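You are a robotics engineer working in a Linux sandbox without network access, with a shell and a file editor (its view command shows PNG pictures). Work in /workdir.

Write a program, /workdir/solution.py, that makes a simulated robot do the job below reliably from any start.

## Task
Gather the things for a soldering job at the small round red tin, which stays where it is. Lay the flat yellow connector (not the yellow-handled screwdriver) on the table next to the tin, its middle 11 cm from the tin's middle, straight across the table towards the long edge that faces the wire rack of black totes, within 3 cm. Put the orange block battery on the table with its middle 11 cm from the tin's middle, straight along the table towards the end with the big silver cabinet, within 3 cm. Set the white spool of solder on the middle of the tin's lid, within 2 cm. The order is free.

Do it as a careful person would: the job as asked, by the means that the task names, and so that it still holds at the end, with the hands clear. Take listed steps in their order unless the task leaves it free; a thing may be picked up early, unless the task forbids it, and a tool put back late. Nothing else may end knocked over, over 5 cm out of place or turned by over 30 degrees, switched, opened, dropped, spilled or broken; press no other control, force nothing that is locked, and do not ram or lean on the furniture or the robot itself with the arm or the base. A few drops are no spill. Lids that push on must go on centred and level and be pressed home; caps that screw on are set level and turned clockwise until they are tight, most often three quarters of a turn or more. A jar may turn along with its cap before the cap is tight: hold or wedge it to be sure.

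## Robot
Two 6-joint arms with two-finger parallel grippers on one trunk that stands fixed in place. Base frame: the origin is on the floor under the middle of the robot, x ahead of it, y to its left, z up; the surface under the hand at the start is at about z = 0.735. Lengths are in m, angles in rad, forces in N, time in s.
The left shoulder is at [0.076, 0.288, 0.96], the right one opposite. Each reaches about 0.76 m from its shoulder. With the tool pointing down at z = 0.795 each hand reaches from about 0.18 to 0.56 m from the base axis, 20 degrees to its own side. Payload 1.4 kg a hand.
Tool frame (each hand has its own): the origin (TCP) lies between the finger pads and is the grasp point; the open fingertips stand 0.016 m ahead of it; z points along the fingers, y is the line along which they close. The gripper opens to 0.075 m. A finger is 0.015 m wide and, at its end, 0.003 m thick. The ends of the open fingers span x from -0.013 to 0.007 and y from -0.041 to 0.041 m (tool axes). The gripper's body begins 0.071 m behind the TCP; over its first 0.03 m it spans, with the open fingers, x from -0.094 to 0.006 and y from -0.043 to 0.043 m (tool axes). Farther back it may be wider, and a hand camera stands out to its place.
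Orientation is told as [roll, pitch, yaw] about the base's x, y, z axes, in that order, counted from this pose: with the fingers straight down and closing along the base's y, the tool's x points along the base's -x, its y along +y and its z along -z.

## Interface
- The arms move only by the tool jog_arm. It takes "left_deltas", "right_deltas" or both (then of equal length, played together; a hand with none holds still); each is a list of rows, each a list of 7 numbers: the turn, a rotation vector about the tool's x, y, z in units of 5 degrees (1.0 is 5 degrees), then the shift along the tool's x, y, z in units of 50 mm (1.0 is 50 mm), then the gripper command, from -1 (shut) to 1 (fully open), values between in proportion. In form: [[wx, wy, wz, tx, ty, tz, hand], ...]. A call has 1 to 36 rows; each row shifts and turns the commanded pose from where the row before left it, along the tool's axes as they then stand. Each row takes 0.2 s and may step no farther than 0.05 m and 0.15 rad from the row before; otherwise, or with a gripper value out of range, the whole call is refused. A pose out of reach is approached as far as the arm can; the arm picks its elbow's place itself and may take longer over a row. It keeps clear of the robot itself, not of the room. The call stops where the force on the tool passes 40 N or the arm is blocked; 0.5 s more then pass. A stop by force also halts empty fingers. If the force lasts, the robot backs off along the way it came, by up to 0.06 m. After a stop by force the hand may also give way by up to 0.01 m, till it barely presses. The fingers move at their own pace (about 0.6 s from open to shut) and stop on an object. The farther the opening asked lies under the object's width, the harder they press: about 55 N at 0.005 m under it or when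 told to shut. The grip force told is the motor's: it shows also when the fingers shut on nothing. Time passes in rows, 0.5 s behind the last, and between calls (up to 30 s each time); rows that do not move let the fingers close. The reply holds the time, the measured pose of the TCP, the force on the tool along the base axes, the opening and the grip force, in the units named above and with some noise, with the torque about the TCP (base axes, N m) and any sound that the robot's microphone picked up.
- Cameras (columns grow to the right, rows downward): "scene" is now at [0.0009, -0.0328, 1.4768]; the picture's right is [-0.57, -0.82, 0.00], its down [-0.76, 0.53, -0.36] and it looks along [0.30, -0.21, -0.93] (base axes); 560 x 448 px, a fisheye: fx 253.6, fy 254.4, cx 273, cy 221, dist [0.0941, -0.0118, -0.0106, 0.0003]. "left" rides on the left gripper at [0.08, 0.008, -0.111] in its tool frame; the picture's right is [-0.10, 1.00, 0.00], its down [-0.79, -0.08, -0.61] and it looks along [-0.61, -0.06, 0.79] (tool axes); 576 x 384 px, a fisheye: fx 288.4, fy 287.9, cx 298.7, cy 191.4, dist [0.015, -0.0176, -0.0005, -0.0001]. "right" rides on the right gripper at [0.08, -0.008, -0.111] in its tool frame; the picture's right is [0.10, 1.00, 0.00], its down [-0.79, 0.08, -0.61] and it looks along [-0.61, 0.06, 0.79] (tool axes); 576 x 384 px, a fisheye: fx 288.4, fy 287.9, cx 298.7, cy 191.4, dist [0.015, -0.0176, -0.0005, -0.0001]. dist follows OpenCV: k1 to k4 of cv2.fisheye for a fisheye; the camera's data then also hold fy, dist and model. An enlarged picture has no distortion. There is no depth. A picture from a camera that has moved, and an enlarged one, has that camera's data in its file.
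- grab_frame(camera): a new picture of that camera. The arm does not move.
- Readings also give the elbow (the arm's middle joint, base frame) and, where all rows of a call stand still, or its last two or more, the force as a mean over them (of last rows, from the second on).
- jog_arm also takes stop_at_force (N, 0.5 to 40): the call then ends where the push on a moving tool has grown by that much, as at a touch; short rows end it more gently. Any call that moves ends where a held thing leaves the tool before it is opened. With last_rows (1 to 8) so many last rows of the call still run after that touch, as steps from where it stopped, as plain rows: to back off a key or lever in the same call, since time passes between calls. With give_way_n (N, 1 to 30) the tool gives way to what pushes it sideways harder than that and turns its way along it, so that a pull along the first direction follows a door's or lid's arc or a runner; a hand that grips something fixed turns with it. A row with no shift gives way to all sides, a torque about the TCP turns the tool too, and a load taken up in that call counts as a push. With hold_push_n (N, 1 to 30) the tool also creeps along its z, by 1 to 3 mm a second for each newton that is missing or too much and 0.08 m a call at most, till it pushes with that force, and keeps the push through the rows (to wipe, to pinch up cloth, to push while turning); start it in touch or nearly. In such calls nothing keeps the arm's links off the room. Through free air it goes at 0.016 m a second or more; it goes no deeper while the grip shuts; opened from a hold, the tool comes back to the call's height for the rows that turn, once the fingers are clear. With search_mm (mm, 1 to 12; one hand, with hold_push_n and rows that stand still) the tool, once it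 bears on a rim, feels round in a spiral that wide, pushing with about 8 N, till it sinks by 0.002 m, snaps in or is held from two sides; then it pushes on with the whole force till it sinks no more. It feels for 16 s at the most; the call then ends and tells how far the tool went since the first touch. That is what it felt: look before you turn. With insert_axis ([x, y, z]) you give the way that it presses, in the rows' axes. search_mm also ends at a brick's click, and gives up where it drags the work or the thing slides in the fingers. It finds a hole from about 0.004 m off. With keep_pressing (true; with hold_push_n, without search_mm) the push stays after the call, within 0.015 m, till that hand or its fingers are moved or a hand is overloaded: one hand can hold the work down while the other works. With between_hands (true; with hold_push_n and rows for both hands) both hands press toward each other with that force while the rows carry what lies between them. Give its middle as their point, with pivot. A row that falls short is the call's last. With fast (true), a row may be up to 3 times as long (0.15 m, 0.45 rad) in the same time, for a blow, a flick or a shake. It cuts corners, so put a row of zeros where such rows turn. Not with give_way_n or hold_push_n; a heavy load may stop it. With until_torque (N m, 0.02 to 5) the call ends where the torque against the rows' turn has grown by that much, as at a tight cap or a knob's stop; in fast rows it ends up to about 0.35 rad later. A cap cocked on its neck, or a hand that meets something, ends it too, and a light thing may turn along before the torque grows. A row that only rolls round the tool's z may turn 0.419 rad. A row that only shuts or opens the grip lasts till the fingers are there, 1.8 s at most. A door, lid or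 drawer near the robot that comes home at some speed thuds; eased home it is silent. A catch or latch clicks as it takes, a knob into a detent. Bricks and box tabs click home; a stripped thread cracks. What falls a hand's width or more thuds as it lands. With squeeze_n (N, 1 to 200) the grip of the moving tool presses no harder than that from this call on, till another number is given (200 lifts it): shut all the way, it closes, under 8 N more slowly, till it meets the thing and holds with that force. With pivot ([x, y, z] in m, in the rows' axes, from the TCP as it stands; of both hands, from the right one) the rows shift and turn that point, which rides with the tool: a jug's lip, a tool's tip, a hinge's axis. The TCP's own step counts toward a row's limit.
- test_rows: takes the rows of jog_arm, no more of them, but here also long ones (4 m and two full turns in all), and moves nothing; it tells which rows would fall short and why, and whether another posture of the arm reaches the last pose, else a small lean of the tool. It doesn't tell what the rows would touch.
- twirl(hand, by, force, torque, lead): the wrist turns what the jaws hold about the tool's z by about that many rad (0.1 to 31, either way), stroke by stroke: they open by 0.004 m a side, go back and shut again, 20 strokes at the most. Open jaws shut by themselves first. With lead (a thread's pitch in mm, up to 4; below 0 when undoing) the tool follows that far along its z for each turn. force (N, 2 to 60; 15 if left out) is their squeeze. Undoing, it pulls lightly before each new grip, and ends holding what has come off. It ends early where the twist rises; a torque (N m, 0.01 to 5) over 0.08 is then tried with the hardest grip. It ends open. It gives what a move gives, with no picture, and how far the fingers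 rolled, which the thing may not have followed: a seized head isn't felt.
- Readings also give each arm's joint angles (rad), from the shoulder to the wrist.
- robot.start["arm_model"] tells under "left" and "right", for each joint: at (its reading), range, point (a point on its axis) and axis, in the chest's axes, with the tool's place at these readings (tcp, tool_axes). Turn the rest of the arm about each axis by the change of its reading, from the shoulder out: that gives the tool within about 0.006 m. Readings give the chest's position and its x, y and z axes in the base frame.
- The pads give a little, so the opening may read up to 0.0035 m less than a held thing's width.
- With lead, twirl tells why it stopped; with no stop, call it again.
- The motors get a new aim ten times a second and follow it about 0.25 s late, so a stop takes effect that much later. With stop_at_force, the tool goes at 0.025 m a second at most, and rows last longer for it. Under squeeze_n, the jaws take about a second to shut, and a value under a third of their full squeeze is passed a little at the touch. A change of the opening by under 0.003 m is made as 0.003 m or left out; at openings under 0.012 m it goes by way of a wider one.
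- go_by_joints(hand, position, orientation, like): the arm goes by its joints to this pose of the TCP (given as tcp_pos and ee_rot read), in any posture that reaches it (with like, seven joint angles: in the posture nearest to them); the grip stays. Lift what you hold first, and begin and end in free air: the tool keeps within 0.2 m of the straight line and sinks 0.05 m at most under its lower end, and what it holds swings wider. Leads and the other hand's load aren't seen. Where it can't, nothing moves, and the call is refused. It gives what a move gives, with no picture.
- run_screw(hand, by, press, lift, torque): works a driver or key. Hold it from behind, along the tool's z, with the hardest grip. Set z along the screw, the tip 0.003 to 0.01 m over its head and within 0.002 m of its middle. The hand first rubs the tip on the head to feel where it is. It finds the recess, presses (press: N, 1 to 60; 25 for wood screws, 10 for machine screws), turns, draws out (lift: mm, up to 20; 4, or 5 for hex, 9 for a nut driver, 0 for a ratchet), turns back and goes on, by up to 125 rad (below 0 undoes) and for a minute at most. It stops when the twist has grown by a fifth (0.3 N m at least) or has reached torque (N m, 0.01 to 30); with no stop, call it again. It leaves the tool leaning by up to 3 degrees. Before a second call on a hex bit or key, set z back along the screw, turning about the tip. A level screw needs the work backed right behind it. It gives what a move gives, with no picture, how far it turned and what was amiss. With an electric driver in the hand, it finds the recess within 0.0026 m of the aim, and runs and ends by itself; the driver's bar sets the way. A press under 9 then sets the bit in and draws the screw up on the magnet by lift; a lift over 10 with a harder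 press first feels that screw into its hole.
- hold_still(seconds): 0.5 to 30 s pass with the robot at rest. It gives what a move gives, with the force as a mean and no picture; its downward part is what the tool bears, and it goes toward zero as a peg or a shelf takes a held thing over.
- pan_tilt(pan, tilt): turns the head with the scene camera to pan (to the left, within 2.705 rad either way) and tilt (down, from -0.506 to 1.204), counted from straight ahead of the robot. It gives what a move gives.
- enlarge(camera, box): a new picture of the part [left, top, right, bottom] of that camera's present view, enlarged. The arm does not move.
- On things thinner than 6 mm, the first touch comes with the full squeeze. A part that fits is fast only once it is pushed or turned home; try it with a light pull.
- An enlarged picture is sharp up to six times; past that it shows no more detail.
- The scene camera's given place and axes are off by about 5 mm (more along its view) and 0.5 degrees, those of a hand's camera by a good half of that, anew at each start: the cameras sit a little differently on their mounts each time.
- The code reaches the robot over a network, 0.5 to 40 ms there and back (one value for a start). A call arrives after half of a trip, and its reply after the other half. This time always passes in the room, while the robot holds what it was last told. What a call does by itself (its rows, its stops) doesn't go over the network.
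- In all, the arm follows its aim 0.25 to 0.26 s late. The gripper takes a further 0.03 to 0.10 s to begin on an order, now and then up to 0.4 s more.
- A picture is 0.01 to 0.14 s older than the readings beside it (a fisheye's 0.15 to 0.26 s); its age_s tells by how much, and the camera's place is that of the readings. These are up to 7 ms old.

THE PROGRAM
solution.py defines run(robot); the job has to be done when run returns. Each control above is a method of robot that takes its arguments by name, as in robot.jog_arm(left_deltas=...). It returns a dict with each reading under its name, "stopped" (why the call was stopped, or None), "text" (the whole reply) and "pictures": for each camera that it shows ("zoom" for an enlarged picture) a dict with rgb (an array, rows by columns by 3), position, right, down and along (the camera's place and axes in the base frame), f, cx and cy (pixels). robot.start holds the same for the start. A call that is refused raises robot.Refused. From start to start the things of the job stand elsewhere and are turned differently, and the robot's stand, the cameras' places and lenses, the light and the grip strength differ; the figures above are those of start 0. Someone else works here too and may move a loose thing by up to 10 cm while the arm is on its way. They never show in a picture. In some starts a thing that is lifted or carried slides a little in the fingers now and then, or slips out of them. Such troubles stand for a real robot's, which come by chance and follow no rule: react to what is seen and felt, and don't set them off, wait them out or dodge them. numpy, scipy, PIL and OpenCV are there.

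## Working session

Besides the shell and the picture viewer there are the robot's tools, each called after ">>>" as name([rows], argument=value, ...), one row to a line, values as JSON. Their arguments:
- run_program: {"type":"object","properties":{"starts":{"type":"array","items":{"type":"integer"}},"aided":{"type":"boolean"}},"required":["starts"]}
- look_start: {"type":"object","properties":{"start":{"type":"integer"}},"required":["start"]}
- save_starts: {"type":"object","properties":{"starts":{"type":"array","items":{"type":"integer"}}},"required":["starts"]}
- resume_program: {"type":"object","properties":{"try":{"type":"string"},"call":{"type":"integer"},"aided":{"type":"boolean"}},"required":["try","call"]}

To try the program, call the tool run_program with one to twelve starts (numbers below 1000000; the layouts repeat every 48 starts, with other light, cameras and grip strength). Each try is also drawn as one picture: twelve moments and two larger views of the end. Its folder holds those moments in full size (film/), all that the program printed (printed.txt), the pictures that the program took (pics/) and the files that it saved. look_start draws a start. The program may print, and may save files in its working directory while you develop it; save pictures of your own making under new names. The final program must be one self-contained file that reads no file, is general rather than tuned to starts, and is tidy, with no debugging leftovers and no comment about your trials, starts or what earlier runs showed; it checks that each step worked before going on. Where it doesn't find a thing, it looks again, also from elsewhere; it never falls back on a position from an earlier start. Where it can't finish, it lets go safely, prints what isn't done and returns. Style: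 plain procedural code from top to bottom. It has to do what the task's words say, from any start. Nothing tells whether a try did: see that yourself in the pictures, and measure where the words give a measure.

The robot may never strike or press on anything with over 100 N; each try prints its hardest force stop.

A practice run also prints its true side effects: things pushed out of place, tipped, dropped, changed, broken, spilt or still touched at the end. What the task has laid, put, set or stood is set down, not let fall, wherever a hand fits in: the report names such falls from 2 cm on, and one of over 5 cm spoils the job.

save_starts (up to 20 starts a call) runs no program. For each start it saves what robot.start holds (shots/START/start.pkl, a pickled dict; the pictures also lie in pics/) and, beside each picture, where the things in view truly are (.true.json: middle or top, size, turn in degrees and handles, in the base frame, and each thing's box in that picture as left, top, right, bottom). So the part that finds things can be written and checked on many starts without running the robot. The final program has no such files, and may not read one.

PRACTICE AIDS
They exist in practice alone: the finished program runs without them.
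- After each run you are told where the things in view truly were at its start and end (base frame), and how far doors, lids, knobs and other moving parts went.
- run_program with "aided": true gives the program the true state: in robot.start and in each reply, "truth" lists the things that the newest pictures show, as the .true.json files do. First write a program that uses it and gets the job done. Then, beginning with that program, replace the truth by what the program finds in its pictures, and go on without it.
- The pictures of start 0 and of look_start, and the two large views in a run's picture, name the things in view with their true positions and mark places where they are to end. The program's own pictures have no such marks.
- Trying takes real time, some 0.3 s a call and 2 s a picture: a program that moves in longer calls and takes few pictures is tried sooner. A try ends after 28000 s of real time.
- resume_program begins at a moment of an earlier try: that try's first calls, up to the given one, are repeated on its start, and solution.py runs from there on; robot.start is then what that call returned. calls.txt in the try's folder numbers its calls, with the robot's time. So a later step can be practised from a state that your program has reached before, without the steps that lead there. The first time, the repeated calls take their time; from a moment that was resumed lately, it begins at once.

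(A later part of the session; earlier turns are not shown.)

View /workdir/pics/b411.jpg

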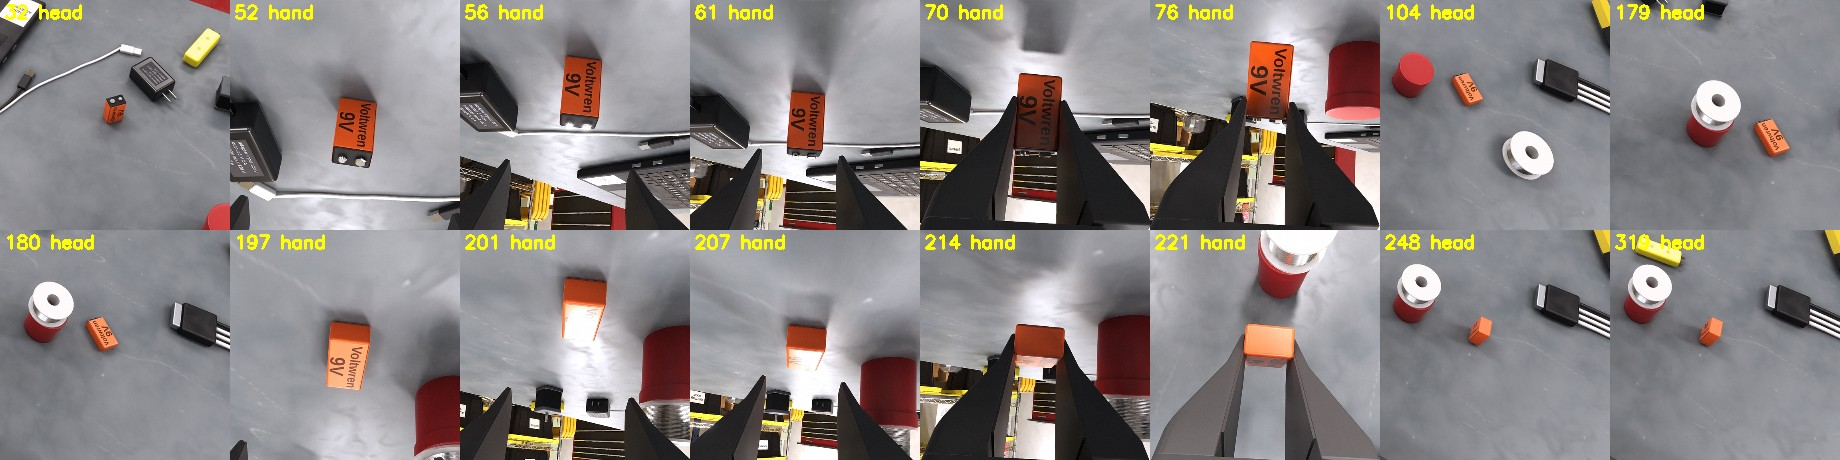

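>>> run_program(starts=[412,413,414,415,416,417,418,419,421,422,423])

```text
start 412: the program ran to its end; ended at 360 s after 226 calls; force stops 0; side effects: none; picture: runs/083_start412/film.png
truly, at the start (base frame, m): thermocouple connector middle [0.712, -0.041, 0.746], turned -104.0 degrees; work table top [0.59, -0.2, 0.735], turned -90.0 degrees; block battery middle [0.494, 0.051, 0.759], turned 32.0 degrees; solder spool middle [0.274, -0.194, 0.75], turned 74.0 degrees; flux tin lid middle [0.41, -0.1, 0.788], turned -90.0 degrees; laptop lid middle [0.408, 0.467, 0.871], turned to 107.0 degrees (shut 0.0, open 135.0); blower stand middle [0.187, 0.489, 0.948], turned -90.0 degrees; blower rotor middle [0.225, 0.442, 1.144], turned to 0.0 degrees (shut 0.0, open 360.0); splice connector middle [0.325, 0.32, 0.74], turned -70.0 degrees; blower lead middle [0.097, 0.567, 1.007]; inline regulator middle [0.097, 0.567, 0.863], turned -90.0 degrees; rubber grommet middle [0.379, 0.275, 0.738], turned -90.0 degrees; flux tin middle [0.41, -0.1, 0.763], turned -90.0 degrees; usb cable middle [0.46, 0.325, 0.737]; usb plug middle [0.415, 0.594, 0.738], turned 80.0 degrees; regulator lead middle [0.097, 0.567, 0.75]
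truly, at the end (base frame, m): thermocouple connector middle [0.526, -0.088, 0.746], turned -15.0 degrees; work table top [0.59, -0.2, 0.735], turned -90.0 degrees; block battery middle [0.416, -0.21, 0.759], turned 31.0 degrees; solder spool middle [0.412, -0.102, 0.81], turned 74.0 degrees; flux tin lid middle [0.41, -0.1, 0.788], turned -90.0 degrees; blower rotor middle [0.225, 0.442, 1.144], turned to 0.0 degrees (shut 0.0, open 360.0)
truly, parts that move: laptop lid turns from 0 (shut) to 135 (open) degrees: 107 at the start, 107 to 107 on the way, 107 at the end; blower rotor turns from 0 (shut) to 360 (open) degrees: 0 at the start, 0 to 0 on the way, 0 at the end; carton lid turns from 0 (shut) to 150 (open) degrees: -0 at the start, -0 to -0 on the way, -0 at the end
The connector, the battery and the spool are in place.

start 413: the program ran to its end; ended at 406 s after 264 calls; force stops 0; side effects: none; picture: runs/083_start413/film.png
truly, at the start (base frame, m): thermocouple connector middle [0.729, 0.008, 0.746], turned -104.0 degrees; work table top [0.59, -0.15, 0.735], turned -90.0 degrees; block battery middle [0.453, 0.067, 0.759], turned -43.0 degrees; solder spool middle [0.258, -0.057, 0.75], turned -129.0 degrees; flux tin lid middle [0.41, -0.05, 0.788], turned -90.0 degrees; flux tin middle [0.41, -0.05, 0.763], turned -90.0 degrees; rubber grommet middle [0.379, 0.325, 0.738], turned -90.0 degrees; motor connector middle [0.525, -0.264, 0.745], turned -90.0 degrees; data plug middle [0.526, 0.285, 0.739], turned -90.0 degrees; splice connector middle [0.325, 0.37, 0.74], turned -70.0 degrees; power adapter middle [0.606, 0.102, 0.749], turned 60.0 degrees; usb cable middle [0.461, 0.375, 0.737]; usb plug middle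 [0.658, 0.16, 0.738], turned -80.0 degrees; stepper motor middle [0.63, -0.005, 0.764], turned -80.0 degrees; laptop lid middle [0.408, 0.517, 0.871], turned to 107.0 degrees (shut 0.0, open 135.0); screwdriver middle [0.639, -0.353, 0.747], turned -160.0 degrees
truly, at the end (base frame, m): thermocouple connector middle [0.525, -0.045, 0.746], turned -25.0 degrees; work table top [0.59, -0.15, 0.735], turned -90.0 degrees; block battery middle [0.413, -0.161, 0.759], turned -40.0 degrees; solder spool middle [0.413, -0.051, 0.81], turned -119.0 degrees; flux tin lid middle [0.41, -0.05, 0.788], turned -90.0 degrees
truly, parts that move: laptop lid turns from 0 (shut) to 135 (open) degrees: 107 at the start, 107 to 107 on the way, 107 at the end; blower rotor turns from 0 (shut) to 360 (open) degrees: 0 at the start, 0 to 0 on the way, 0 at the end; carton lid turns from 0 (shut) to 150 (open) degrees: -0 at the start, -0 to -0 on the way, -0 at the end
Setback: the connector is not in the fingers.
The connector, the battery and the spool are in place.

start 414: the program ran to its end; ended at 460 s after 303 calls; force stops 0; side effects: none; picture: runs/083_start414/film.png
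truly, at the start (base frame, m): thermocouple connector middle [0.56, 0.573, 0.746], turned -59.0 degrees; work table top [0.559, 0.346, 0.735], turned -45.0 degrees; block battery middle [0.185, 0.393, 0.759], turned 28.0 degrees; solder spool middle [0.294, 0.13, 0.75], turned 123.0 degrees; flux tin lid middle [0.361, 0.29, 0.788], turned -45.0 degrees; data plug middle [0.206, 0.609, 0.739], turned -45.0 degrees; usb cable middle [0.096, 0.626, 0.737]; laptop lid middle [-0.042, 0.689, 0.871], turned to 107.0 degrees (shut 0.0, open 135.0); laptop middle [0.074, 0.793, 0.744], turned -48.0 degrees; usb plug middle [0.387, 0.614, 0.738], turned -35.0 degrees; power adapter middle [0.391, 0.536, 0.749], turned 105.0 degrees; flux tin middle [0.361, 0.29, 0.763], turned -45.0 degrees; stepper motor middle [0.484, 0.477, 0.764], turned -35.0 degrees; blower rotor middle [-0.153, 0.542, 1.144], turned to 0.0 degrees (shut 0.0, open 360.0); blower stand middle [-0.214, 0.549, 0.948], turned -45.0 degrees; motor connector middle [0.593, 0.22, 0.745], turned -45.0 degrees
truly, at the end (base frame, m): thermocouple connector middle [0.449, 0.371, 0.746], turned -69.0 degrees; work table top [0.559, 0.346, 0.735], turned -45.0 degrees; block battery middle [0.437, 0.216, 0.759], turned -90.0 degrees; solder spool middle [0.364, 0.29, 0.81], turned 127.0 degrees; flux tin lid middle [0.361, 0.29, 0.788], turned -45.0 degrees
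truly, parts that move: laptop lid turns from 0 (shut) to 135 (open) degrees: 107 at the start, 107 to 107 on the way, 107 at the end; blower rotor turns from 0 (shut) to 360 (open) degrees: 0 at the start, 0 to 0 on the way, 0 at the end; carton lid turns from 0 (shut) to 150 (open) degrees: -0 at the start, -0 to -0 on the way, -0 at the end
Setback: stopped in row 5 (left hand): the held thing left the tool; the commanded pose is now the measured one.
Setback: the spool is not where it was.
The connector, the battery and the spool are in place.

start 415: the program ran to its end; ended at 326 s after 214 calls; force stops 0; side effects: none; picture: runs/083_start415/film.png
truly, at the start (base frame, m): thermocouple connector middle [0.489, 0.575, 0.746], turned -59.0 degrees; work table top [0.523, 0.311, 0.735], turned -45.0 degrees; block battery middle [0.225, 0.427, 0.759], turned -66.0 degrees; solder spool middle [0.268, 0.076, 0.75], turned -39.0 degrees; flux tin lid middle [0.325, 0.255, 0.788], turned -45.0 degrees; data plug middle [0.17, 0.573, 0.739], turned -45.0 degrees; usb cable middle [0.061, 0.591, 0.737]; rubber grommet middle [0.038, 0.498, 0.738], turned -45.0 degrees; laptop lid middle [-0.077, 0.654, 0.871], turned to 107.0 degrees (shut 0.0, open 135.0); power adapter middle [0.356, 0.5, 0.749], turned 105.0 degrees; usb plug middle [0.351, 0.579, 0.738], turned -35.0 degrees; flux tin middle [0.325, 0.255, 0.763], turned -45.0 degrees; laptop middle [0.038, 0.758, 0.744], turned -48.0 degrees; stepper motor middle [0.449, 0.442, 0.764], turned -35.0 degrees; blower rotor middle [-0.189, 0.507, 1.144], turned to 0.0 degrees (shut 0.0, open 360.0); motor connector middle [0.558, 0.185, 0.745], turned -45.0 degrees
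truly, at the end (base frame, m): thermocouple connector middle [0.407, 0.335, 0.746], turned -59.0 degrees; work table top [0.523, 0.311, 0.735], turned -45.0 degrees; block battery middle [0.4, 0.179, 0.759], turned -80.0 degrees; solder spool middle [0.327, 0.254, 0.81], turned -39.0 degrees; flux tin lid middle [0.325, 0.255, 0.788], turned -45.0 degrees
truly, parts that move: laptop lid turns from 0 (shut) to 135 (open) degrees: 107 at the start, 107 to 107 on the way, 107 at the end; blower rotor turns from 0 (shut) to 360 (open) degrees: 0 at the start, 0 to 0 on the way, 0 at the end; carton lid turns from 0 (shut) to 150 (open) degrees: -0 at the start, -0 to -0 on the way, -0 at the end
The connector, the battery and the spool are in place.

start 416: the program ran to its end; ended at 344 s after 226 calls; force stops 0; side effects: none; picture: runs/083_start416/film.png
truly, at the start (base frame, m): thermocouple connector middle [0.716, 0.022, 0.746], turned -104.0 degrees; work table top [0.59, -0.2, 0.735], turned -90.0 degrees; block battery middle [0.527, 0.021, 0.759], turned 85.0 degrees; solder spool middle [0.28, -0.131, 0.75], turned 155.0 degrees; flux tin lid middle [0.41, -0.1, 0.788], turned -90.0 degrees; flux tin middle [0.41, -0.1, 0.763], turned -90.0 degrees; rubber grommet middle [0.379, 0.275, 0.738], turned -90.0 degrees; splice connector middle [0.325, 0.32, 0.74], turned -70.0 degrees; motor connector middle [0.525, -0.314, 0.745], turned -90.0 degrees; blower rotor middle [0.225, 0.442, 1.144], turned to 0.0 degrees (shut 0.0, open 360.0); data plug middle [0.526, 0.235, 0.739], turned -90.0 degrees; usb cable middle [0.461, 0.325, 0.737]; power adapter middle [0.606, 0.052, 0.749], turned 60.0 degrees; laptop lid middle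 [0.408, 0.467, 0.871], turned to 107.0 degrees (shut 0.0, open 135.0); stepper motor middle [0.63, -0.055, 0.764], turned -80.0 degrees
truly, at the end (base frame, m): thermocouple connector middle [0.528, -0.11, 0.746], turned -153.0 degrees; work table top [0.59, -0.2, 0.735], turned -90.0 degrees; block battery middle [0.423, -0.207, 0.759], turned 91.0 degrees; solder spool middle [0.412, -0.102, 0.81], turned 153.0 degrees; flux tin lid middle [0.41, -0.1, 0.788], turned -90.0 degrees; blower rotor middle [0.225, 0.442, 1.144], turned to 0.0 degrees (shut 0.0, open 360.0)
truly, parts that move: blower rotor turns from 0 (shut) to 360 (open) degrees: 0 at the start, 0 to 0 on the way, 0 at the end; laptop lid turns from 0 (shut) to 135 (open) degrees: 107 at the start, 107 to 107 on the way, 107 at the end; carton lid turns from 0 (shut) to 150 (open) degrees: -0 at the start, -0 to -0 on the way, -0 at the end
The connector, the battery and the spool are in place.

start 417: the program ran to its end; ended at 357 s after 240 calls; force stops 0; side effects: none; picture: runs/083_start417/film.png
truly, at the start (base frame, m): thermocouple connector middle [0.226, -0.03, 0.746], turned 76.0 degrees; work table top [0.41, 0.15, 0.735], turned 90.0 degrees; block battery middle [0.623, -0.089, 0.759], turned 148.0 degrees; solder spool middle [0.636, 0.242, 0.75], turned 69.0 degrees; flux tin lid middle [0.59, 0.05, 0.788], turned 90.0 degrees; power adapter middle [0.395, -0.102, 0.749], turned -120.0 degrees; stepper motor middle [0.37, 0.005, 0.764], turned 100.0 degrees; usb plug middle [0.342, -0.161, 0.738], turned 100.0 degrees; screwdriver middle [0.361, 0.352, 0.747], turned 20.0 degrees; motor connector middle [0.475, 0.264, 0.745], turned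 90.0 degrees; data plug middle [0.474, -0.285, 0.739], turned 90.0 degrees; flux tin middle [0.59, 0.05, 0.763], turned 90.0 degrees; carton lid middle [0.376, 0.502, 0.77], turned to -0.0 degrees (shut 0.0, open 150.0); usb cable middle [0.54, -0.375, 0.737]; small carton middle [0.362, 0.502, 0.753], turned 90.0 degrees; rubber grommet middle [0.621, -0.325, 0.738], turned 90.0 degrees
truly, at the end (base frame, m): thermocouple connector middle [0.488, 0.044, 0.746], turned 156.0 degrees; work table top [0.41, 0.15, 0.735], turned 90.0 degrees; block battery middle [0.598, 0.159, 0.759], turned -180.0 degrees; solder spool middle [0.597, 0.046, 0.81], turned 71.0 degrees; flux tin lid middle [0.591, 0.05, 0.788], turned 90.0 degrees; blower rotor middle [0.775, -0.492, 1.144], turned to 0.0 degrees (shut 0.0, open 360.0)
truly, parts that move: carton lid turns from 0 (shut) to 150 (open) degrees: -0 at the start, -0 to -0 on the way, -0 at the end; blower rotor turns from 0 (shut) to 360 (open) degrees: 0 at the start, 0 to 0 on the way, 0 at the end; laptop lid turns from 0 (shut) to 135 (open) degrees: 107 at the start, 107 to 107 on the way, 107 at the end
The connector, the battery and the spool are in place.

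start 418: the program ran to its end; ended at 328 s after 216 calls; force stops 0; side effects: none; picture: runs/083_start418/film.png
truly, at the start (base frame, m): thermocouple connector middle [0.518, 0.588, 0.746], turned -59.0 degrees; work table top [0.523, 0.311, 0.735], turned -45.0 degrees; block battery middle [0.252, 0.403, 0.759], turned -18.0 degrees; solder spool middle [0.422, 0.054, 0.75], turned 179.0 degrees; flux tin lid middle [0.325, 0.255, 0.788], turned -45.0 degrees; data plug middle [0.17, 0.573, 0.739], turned -45.0 degrees; usb cable middle [0.061, 0.591, 0.737]; usb plug middle [0.351, 0.579, 0.738], turned -35.0 degrees; laptop middle [0.038, 0.758, 0.744], turned -48.0 degrees; laptop lid middle [-0.077, 0.654, 0.871], turned to 107.0 degrees (shut 0.0, open 135.0); rubber grommet middle [0.038, 0.498, 0.738], turned -45.0 degrees; power adapter middle [0.356, 0.5, 0.749], turned 105.0 degrees; flux tin middle [0.325, 0.255, 0.763], turned -45.0 degrees; stepper motor middle [0.449, 0.442, 0.764], turned -35.0 degrees; motor connector middle [0.558, 0.185, 0.745], turned -45.0 degrees; usb plug middle [-0.162, 0.749, 0.738], turned 125.0 degrees
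truly, at the end (base frame, m): thermocouple connector middle [0.411, 0.335, 0.746], turned -60.0 degrees; work table top [0.523, 0.311, 0.735], turned -45.0 degrees; block battery middle [0.409, 0.18, 0.759], turned -18.0 degrees; solder spool middle [0.328, 0.255, 0.81], turned -178.0 degrees; flux tin lid middle [0.325, 0.255, 0.788], turned -45.0 degrees
truly, parts that move: laptop lid turns from 0 (shut) to 135 (open) degrees: 107 at the start, 107 to 107 on the way, 107 at the end; blower rotor turns from 0 (shut) to 360 (open) degrees: 0 at the start, 0 to 0 on the way, 0 at the end; carton lid turns from 0 (shut) to 150 (open) degrees: -0 at the start, -0 to -0 on the way, -0 at the end
The connector, the battery and the spool are in place.

start 419: the program ran to its end; ended at 417 s after 277 calls; force stops 0; side effects: none; picture: runs/083_start419/film.png
truly, at the start (base frame, m): thermocouple connector middle [0.764, 0.099, 0.746], turned -104.0 degrees; work table top [0.59, -0.15, 0.735], turned -90.0 degrees; block battery middle [0.37, 0.081, 0.759], turned -73.0 degrees; solder spool middle [0.262, -0.227, 0.75], turned 34.0 degrees; flux tin lid middle [0.41, -0.05, 0.788], turned -90.0 degrees; flux tin middle [0.41, -0.05, 0.763], turned -90.0 degrees; rubber grommet middle [0.379, 0.325, 0.738], turned -90.0 degrees; motor connector middle [0.525, -0.264, 0.745], turned -90.0 degrees; power adapter middle [0.606, 0.102, 0.749], turned 60.0 degrees; data plug middle [0.526, 0.285, 0.739], turned -90.0 degrees; splice connector middle [0.325, 0.37, 0.74], turned -70.0 degrees; stepper motor middle [0.63, -0.005, 0.764], turned -80.0 degrees; usb cable middle [0.461, 0.375, 0.737]; usb plug middle [0.658, 0.16, 0.738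], turned -80.0 degrees; screwdriver middle [0.639, -0.353, 0.747], turned -160.0 degrees
truly, at the end (base frame, m): thermocouple connector middle [0.527, -0.057, 0.746], turned -150.0 degrees; work table top [0.59, -0.15, 0.735], turned -90.0 degrees; block battery middle [0.414, -0.159, 0.759], turned -70.0 degrees; solder spool middle [0.41, -0.047, 0.81], turned 24.0 degrees; flux tin lid middle [0.41, -0.05, 0.788], turned -90.0 degrees
truly, parts that move: blower rotor turns from 0 (shut) to 360 (open) degrees: 0 at the start, 0 to 0 on the way, 0 at the end; laptop lid turns from 0 (shut) to 135 (open) degrees: 107 at the start, 107 to 107 on the way, 107 at the end; carton lid turns from 0 (shut) to 150 (open) degrees: -0 at the start, -0 to -0 on the way, -0 at the end
Setback: the spool is not where it was.
The connector, the battery and the spool are in place.

start 421: the program ran to its end; ended at 349 s after 220 calls; force stops 0; side effects: none; picture: runs/083_start421/film.png
truly, at the start (base frame, m): thermocouple connector middle [0.523, 0.518, 0.746], turned -59.0 degrees; work table top [0.559, 0.276, 0.735], turned -45.0 degrees; block battery middle [0.307, 0.264, 0.759], turned -139.0 degrees; solder spool middle [0.315, 0.158, 0.75], turned -34.0 degrees; flux tin lid middle [0.361, 0.219, 0.788], turned -45.0 degrees; laptop lid middle [-0.042, 0.618, 0.871], turned to 107.0 degrees (shut 0.0, open 135.0); flux tin middle [0.361, 0.219, 0.763], turned -45.0 degrees; data plug middle [0.206, 0.538, 0.739], turned -45.0 degrees; usb cable middle [0.096, 0.555, 0.737]; laptop middle [0.074, 0.722, 0.744], turned -48.0 degrees; blower rotor middle [-0.153, 0.472, 1.144], turned to 0.0 degrees (shut 0.0, open 360.0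); usb plug middle [0.387, 0.543, 0.738], turned -35.0 degrees; power adapter middle [0.391, 0.465, 0.749], turned 105.0 degrees; motor connector middle [0.593, 0.149, 0.745], turned -45.0 degrees; blower stand middle [-0.214, 0.478, 0.948], turned -45.0 degrees; usb plug middle [-0.126, 0.714, 0.738], turned 125.0 degrees
truly, at the end (base frame, m): thermocouple connector middle [0.444, 0.299, 0.746], turned -58.0 degrees; work table top [0.559, 0.276, 0.735], turned -45.0 degrees; block battery middle [0.439, 0.14, 0.759], turned -139.0 degrees; solder spool middle [0.362, 0.219, 0.81], turned -36.0 degrees; flux tin lid middle [0.361, 0.219, 0.788], turned -45.0 degrees
truly, parts that move: laptop lid turns from 0 (shut) to 135 (open) degrees: 107 at the start, 107 to 107 on the way, 107 at the end; blower rotor turns from 0 (shut) to 360 (open) degrees: 0 at the start, 0 to 0 on the way, 0 at the end; laptop power button slides from 0 (shut) to 2 (open) mm: -0 at the start, -0 to -0 on the way, -0 at the end; carton lid turns from 0 (shut) to 150 (open) degrees: -0 at the start, -0 to -0 on the way, -0 at the end
The connector, the battery and the spool are in place.

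start 422: the program ran to its end; ended at 339 s after 227 calls; force stops 0; side effects: none; picture: runs/083_start422/film.png
truly, at the start (base frame, m): thermocouple connector middle [0.477, 0.638, 0.746], turned -59.0 degrees; work table top [0.523, 0.382, 0.735], turned -45.0 degrees; block battery middle [0.294, 0.402, 0.759], turned -54.0 degrees; solder spool middle [0.223, 0.233, 0.75], turned -125.0 degrees; flux tin lid middle [0.325, 0.325, 0.788], turned -45.0 degrees; data plug middle [0.17, 0.644, 0.739], turned -45.0 degrees; rubber grommet middle [0.038, 0.568, 0.738], turned -45.0 degrees; usb cable middle [0.061, 0.661, 0.737]; power adapter middle [0.356, 0.571, 0.749], turned 105.0 degrees; splice connector middle [-0.032, 0.562, 0.74], turned -25.0 degrees; laptop lid middle [-0.077, 0.724, 0.871], turned to 107.0 degrees (shut 0.0, open 135.0); usb plug middle [0.351, 0.649, 0.738], turned -35.0 degrees; flux tin middle [0.325, 0.325, 0.763], turned -45.0 degrees; stepper motor middle [0.449, 0.513, 0.764], turned -35.0 degrees; blower rotor middle [-0.189, 0.578, 1.144], turned to 0.0 degrees (shut 0.0, open 360.0); laptop middle [0.038, 0.828, 0.744], turned -48.0 degrees
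truly, at the end (base frame, m): thermocouple connector middle [0.405, 0.403, 0.746], turned -55.0 degrees; work table top [0.523, 0.382, 0.735], turned -45.0 degrees; block battery middle [0.399, 0.244, 0.759], turned -46.0 degrees; solder spool middle [0.328, 0.328, 0.81], turned -128.0 degrees; flux tin lid middle [0.325, 0.325, 0.788], turned -45.0 degrees
truly, parts that move: laptop lid turns from 0 (shut) to 135 (open) degrees: 107 at the start, 107 to 107 on the way, 107 at the end; blower rotor turns from 0 (shut) to 360 (open) degrees: 0 at the start, 0 to 0 on the way, 0 at the end; carton lid turns from 0 (shut) to 150 (open) degrees: -0 at the start, -0 to -0 on the way, -0 at the end
The connector, the battery and the spool are in place.

start 423: the program ran to its end; ended at 392 s after 255 calls; force stops 0; side effects: none; picture: runs/083_start423/film.png
truly, at the start (base frame, m): thermocouple connector middle [0.542, 0.578, 0.746], turned -59.0 degrees; work table top [0.559, 0.346, 0.735], turned -45.0 degrees; block battery middle [0.303, 0.528, 0.759], turned 86.0 degrees; solder spool middle [0.278, 0.101, 0.75], turned -143.0 degrees; flux tin lid middle [0.361, 0.29, 0.788], turned -45.0 degrees; data plug middle [0.206, 0.609, 0.739], turned -45.0 degrees; usb cable middle [0.096, 0.626, 0.737]; laptop lid middle [-0.042, 0.689, 0.871], turned to 107.0 degrees (shut 0.0, open 135.0); rubber grommet middle [0.073, 0.533, 0.738], turned -45.0 degrees; laptop middle [0.074, 0.793, 0.744], turned -48.0 degrees; usb plug middle [0.387, 0.614, 0.738], turned -35.0 degrees; power adapter middle [0.391, 0.536, 0.749], turned 105.0 degrees; flux tin middle [0.361, 0.29, 0.763], turned -45.0 degrees; stepper motor middle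 [0.484, 0.477, 0.764], turned -35.0 degrees; blower rotor middle [-0.153, 0.542, 1.144], turned to 0.0 degrees (shut 0.0, open 360.0); motor connector middle [0.593, 0.22, 0.745], turned -45.0 degrees
truly, at the end (base frame, m): thermocouple connector middle [0.449, 0.366, 0.746], turned -59.0 degrees; work table top [0.559, 0.346, 0.735], turned -45.0 degrees; block battery middle [0.454, 0.212, 0.759], turned 80.0 degrees; solder spool middle [0.364, 0.289, 0.81], turned -139.0 degrees; flux tin lid middle [0.361, 0.29, 0.788], turned -45.0 degrees
truly, parts that move: laptop lid turns from 0 (shut) to 135 (open) degrees: 107 at the start, 107 to 107 on the way, 107 at the end; blower rotor turns from 0 (shut) to 360 (open) degrees: 0 at the start, 0 to 0 on the way, 0 at the end; carton lid turns from 0 (shut) to 150 (open) degrees: -0 at the start, -0 to -0 on the way, -0 at the end
Setback: the spool is not where it was.
The connector, the battery and the spool are in place.
```

```bash
cd /workdir && cmp solution.py final_081.py && echo same && timeout 100 python chk.py 083 | tail -40
```

```text
same
```

View /workdir/pics/a.jpg

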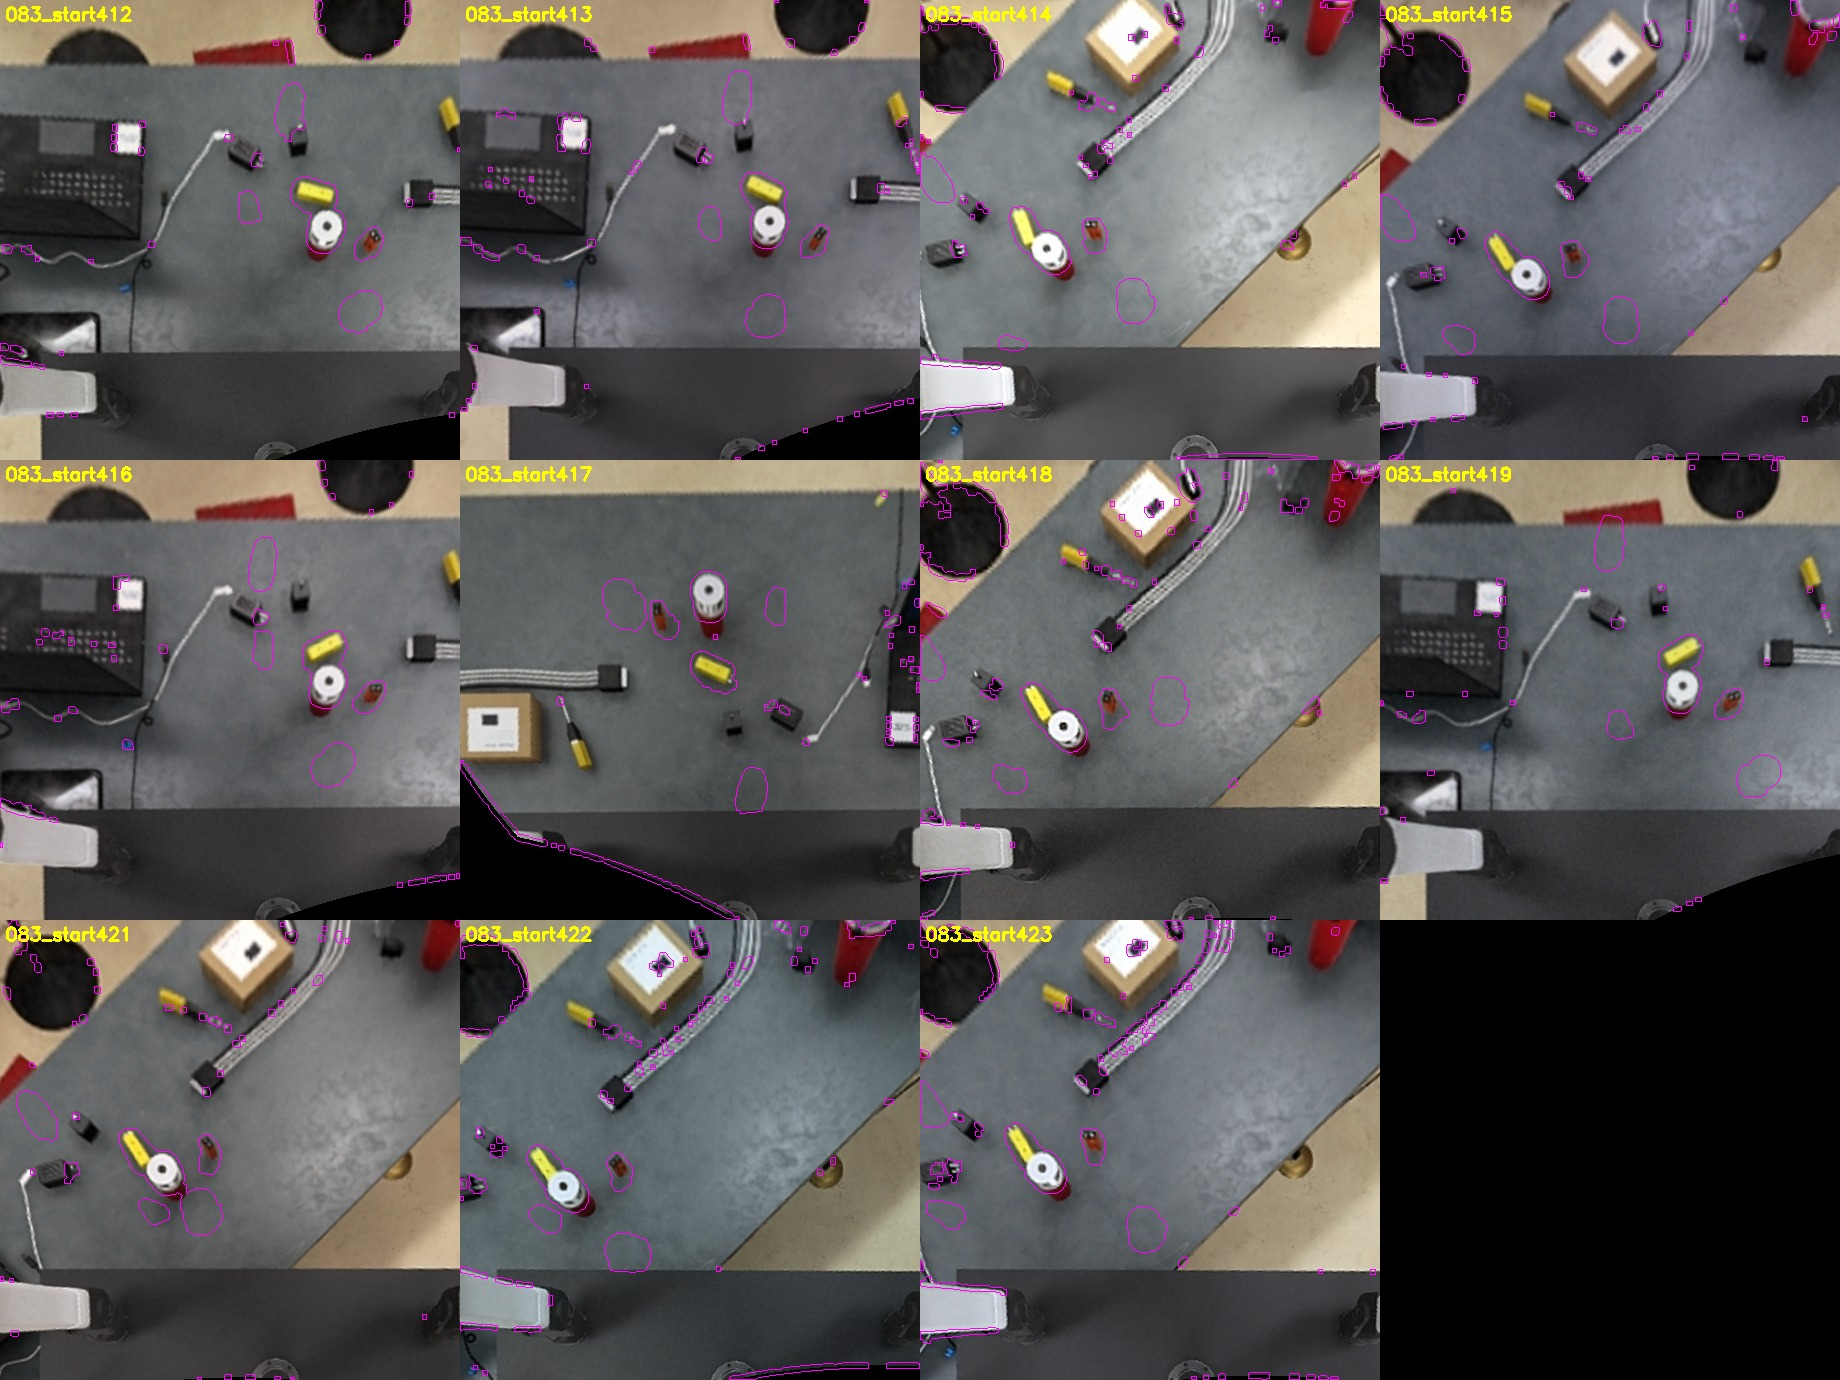

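```bash
cd /workdir && cat chk.py | head -50; ls -dt tries/* 2>/dev/null | head -15; ls -la pics/a.jpg
```

```text
# first and last head picture of a try from the same pose, and what changed between them
import sys,glob,os,json,cv2,numpy as np
def num(f): return int(os.path.basename(f).split('_')[0])
tiles=[]
for run in sorted(sum([glob.glob(f'runs/{a}*') for a in sys.argv[1:]],[])):
    F=sorted(glob.glob(run+'/pics/*_scene.png'),key=num)
    if len(F)<3: continue
    C=[json.load(open(f[:-4]+'.json')) for f in F]
    same=[i for i,c in enumerate(C) if np.abs(np.array(c['along'])-C[-1]['along']).max()<0.004 and i>1]
    a,b=cv2.imread(F[same[0]]),cv2.imread(F[-1])
    import dev; G=dev.load(); ims=[]
    for im,c in((a,C[same[0]]),(b,C[-1])):
        c={k:(np.array(v) if isinstance(v,list) else v) for k,v in c.items()}; c['rgb']=im
        ims.append(G['top_view']([c],np.array([0.45,0.1,.735]),-np.pi/2,0.0022,460)['rgb'].astype(np.float32))
    ims[1]*=ims[0].mean()/ims[1].mean()
    A,B=[cv2.GaussianBlur(i,(0,0),1.2) for i in ims]
    d=np.abs(np.log(A+25)-np.log(B+25)).max(-1)>0.16
    o=ims[1].clip(0,255).astype(np.uint8)
    cv2.drawContours(o,cv2.findContours(cv2.dilate(d.astype(np.uint8),np.ones((5,5))),cv2.RETR_EXTERNAL,cv2.CHAIN_APPROX_NONE)[0],-1,(255,0,255),1)
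    cv2.putText(o,run[5:],(5,20),0,.6,(0,255,255),2); tiles.append(o)
o=np.zeros((460*((len(tiles)+3)//4),460*4,3),np.uint8)
for k,im in enumerate(tiles): o[k//4*460:k//4*460+460,k%4*460:k%4*460+460]=im
cv2.imwrite('pics/a.jpg',o,[1,92])
-rw-r--r-- 1 agent agent 481225 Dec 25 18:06 pics/a.jpg
```

```bash
cd /workdir && for d in runs/081* runs/082* runs/083*; do echo "== $d"; head -c 700 $d/printed.txt; done; python -m py_compile solution.py && echo compiles; grep -nE "open\(|pickle|imread|imwrite|truth" solution.py | head
```

```text
== runs/081_start660
Setback: there is no room for the hand at the spool.
Setback: there is no room for the hand at the spool.
Setback: there is no room for the hand at the spool.
Setback: there is no room for the hand at the spool.
Setback: there is no room for the hand at the spool.
Setback: there is no room for the hand at the spool.
Setback: there is no room for the hand at the spool.
Setback: there is no room for the hand at the spool.
Setback: there is no room for the hand at the spool.
Setback: there is no room for the hand at the spool.
Setback: there is no room for the hand at the spool.
Setback: there is no room for the hand at the spool.
Not done: spool.
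== runs/081_start708
The connector, the battery and the spool are in place.
== runs/082_start400
Setback: stopped in row 9 (left hand): the held thing left the tool; the commanded pose is now the measured one.
The connector, the battery and the spool are in place.
== runs/082_start402
The connector, the battery and the spool are in place.
== runs/082_start403
Setback: the spool is not where it was.
The connector, the battery and the spool are in place.
== runs/082_start404
Setback: the spool is not where it was.
Stopped: there is no safe way to move the spool.
Not done: spool.
== runs/082_start405
The connector, the battery and the spool are in place.
== runs/082_start406
The connector, the battery and the spool are in place.
== runs/082_start407
Setback: the spool is not where it was.
The connector, the battery and the spool are in place.
== runs/082_start408
The connector, the battery and the spool are in place.
== runs/082_start409
The connector, the battery and the spool are in place.
== runs/082_start410
The connector, the battery and the spool are in place.
== runs/082_start411
The connector, the battery and the spool are in place.
== runs/083_start412
The connector, the battery and the spool are in place.
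== runs/083_start413
Setback: the connector is not in the fingers.
The connector, the battery and the spool are in place.
== runs/083_start414
Setback: stopped in row 5 (left hand): the held thing left the tool; the commanded pose is now the measured one.
Setback: the spool is not where it was.
The connector, the battery and the spool are in place.
== runs/083_start415
The connector, the battery and the spool are in place.
== runs/083_start416
The connector, the battery and the spool are in place.
== runs/083_start417
The connector, the battery and the spool are in place.
== runs/083_start418
The connector, the battery and the spool are in place.
== runs/083_start419
Setback: the spool is not where it was.
The connector, the battery and the spool are in place.
== runs/083_start421
The connector, the battery and the spool are in place.
== runs/083_start422
The connector, the battery and the spool are in place.
== runs/083_start423
Setback: the spool is not where it was.
The connector, the battery and the spool are in place.
compiles
```

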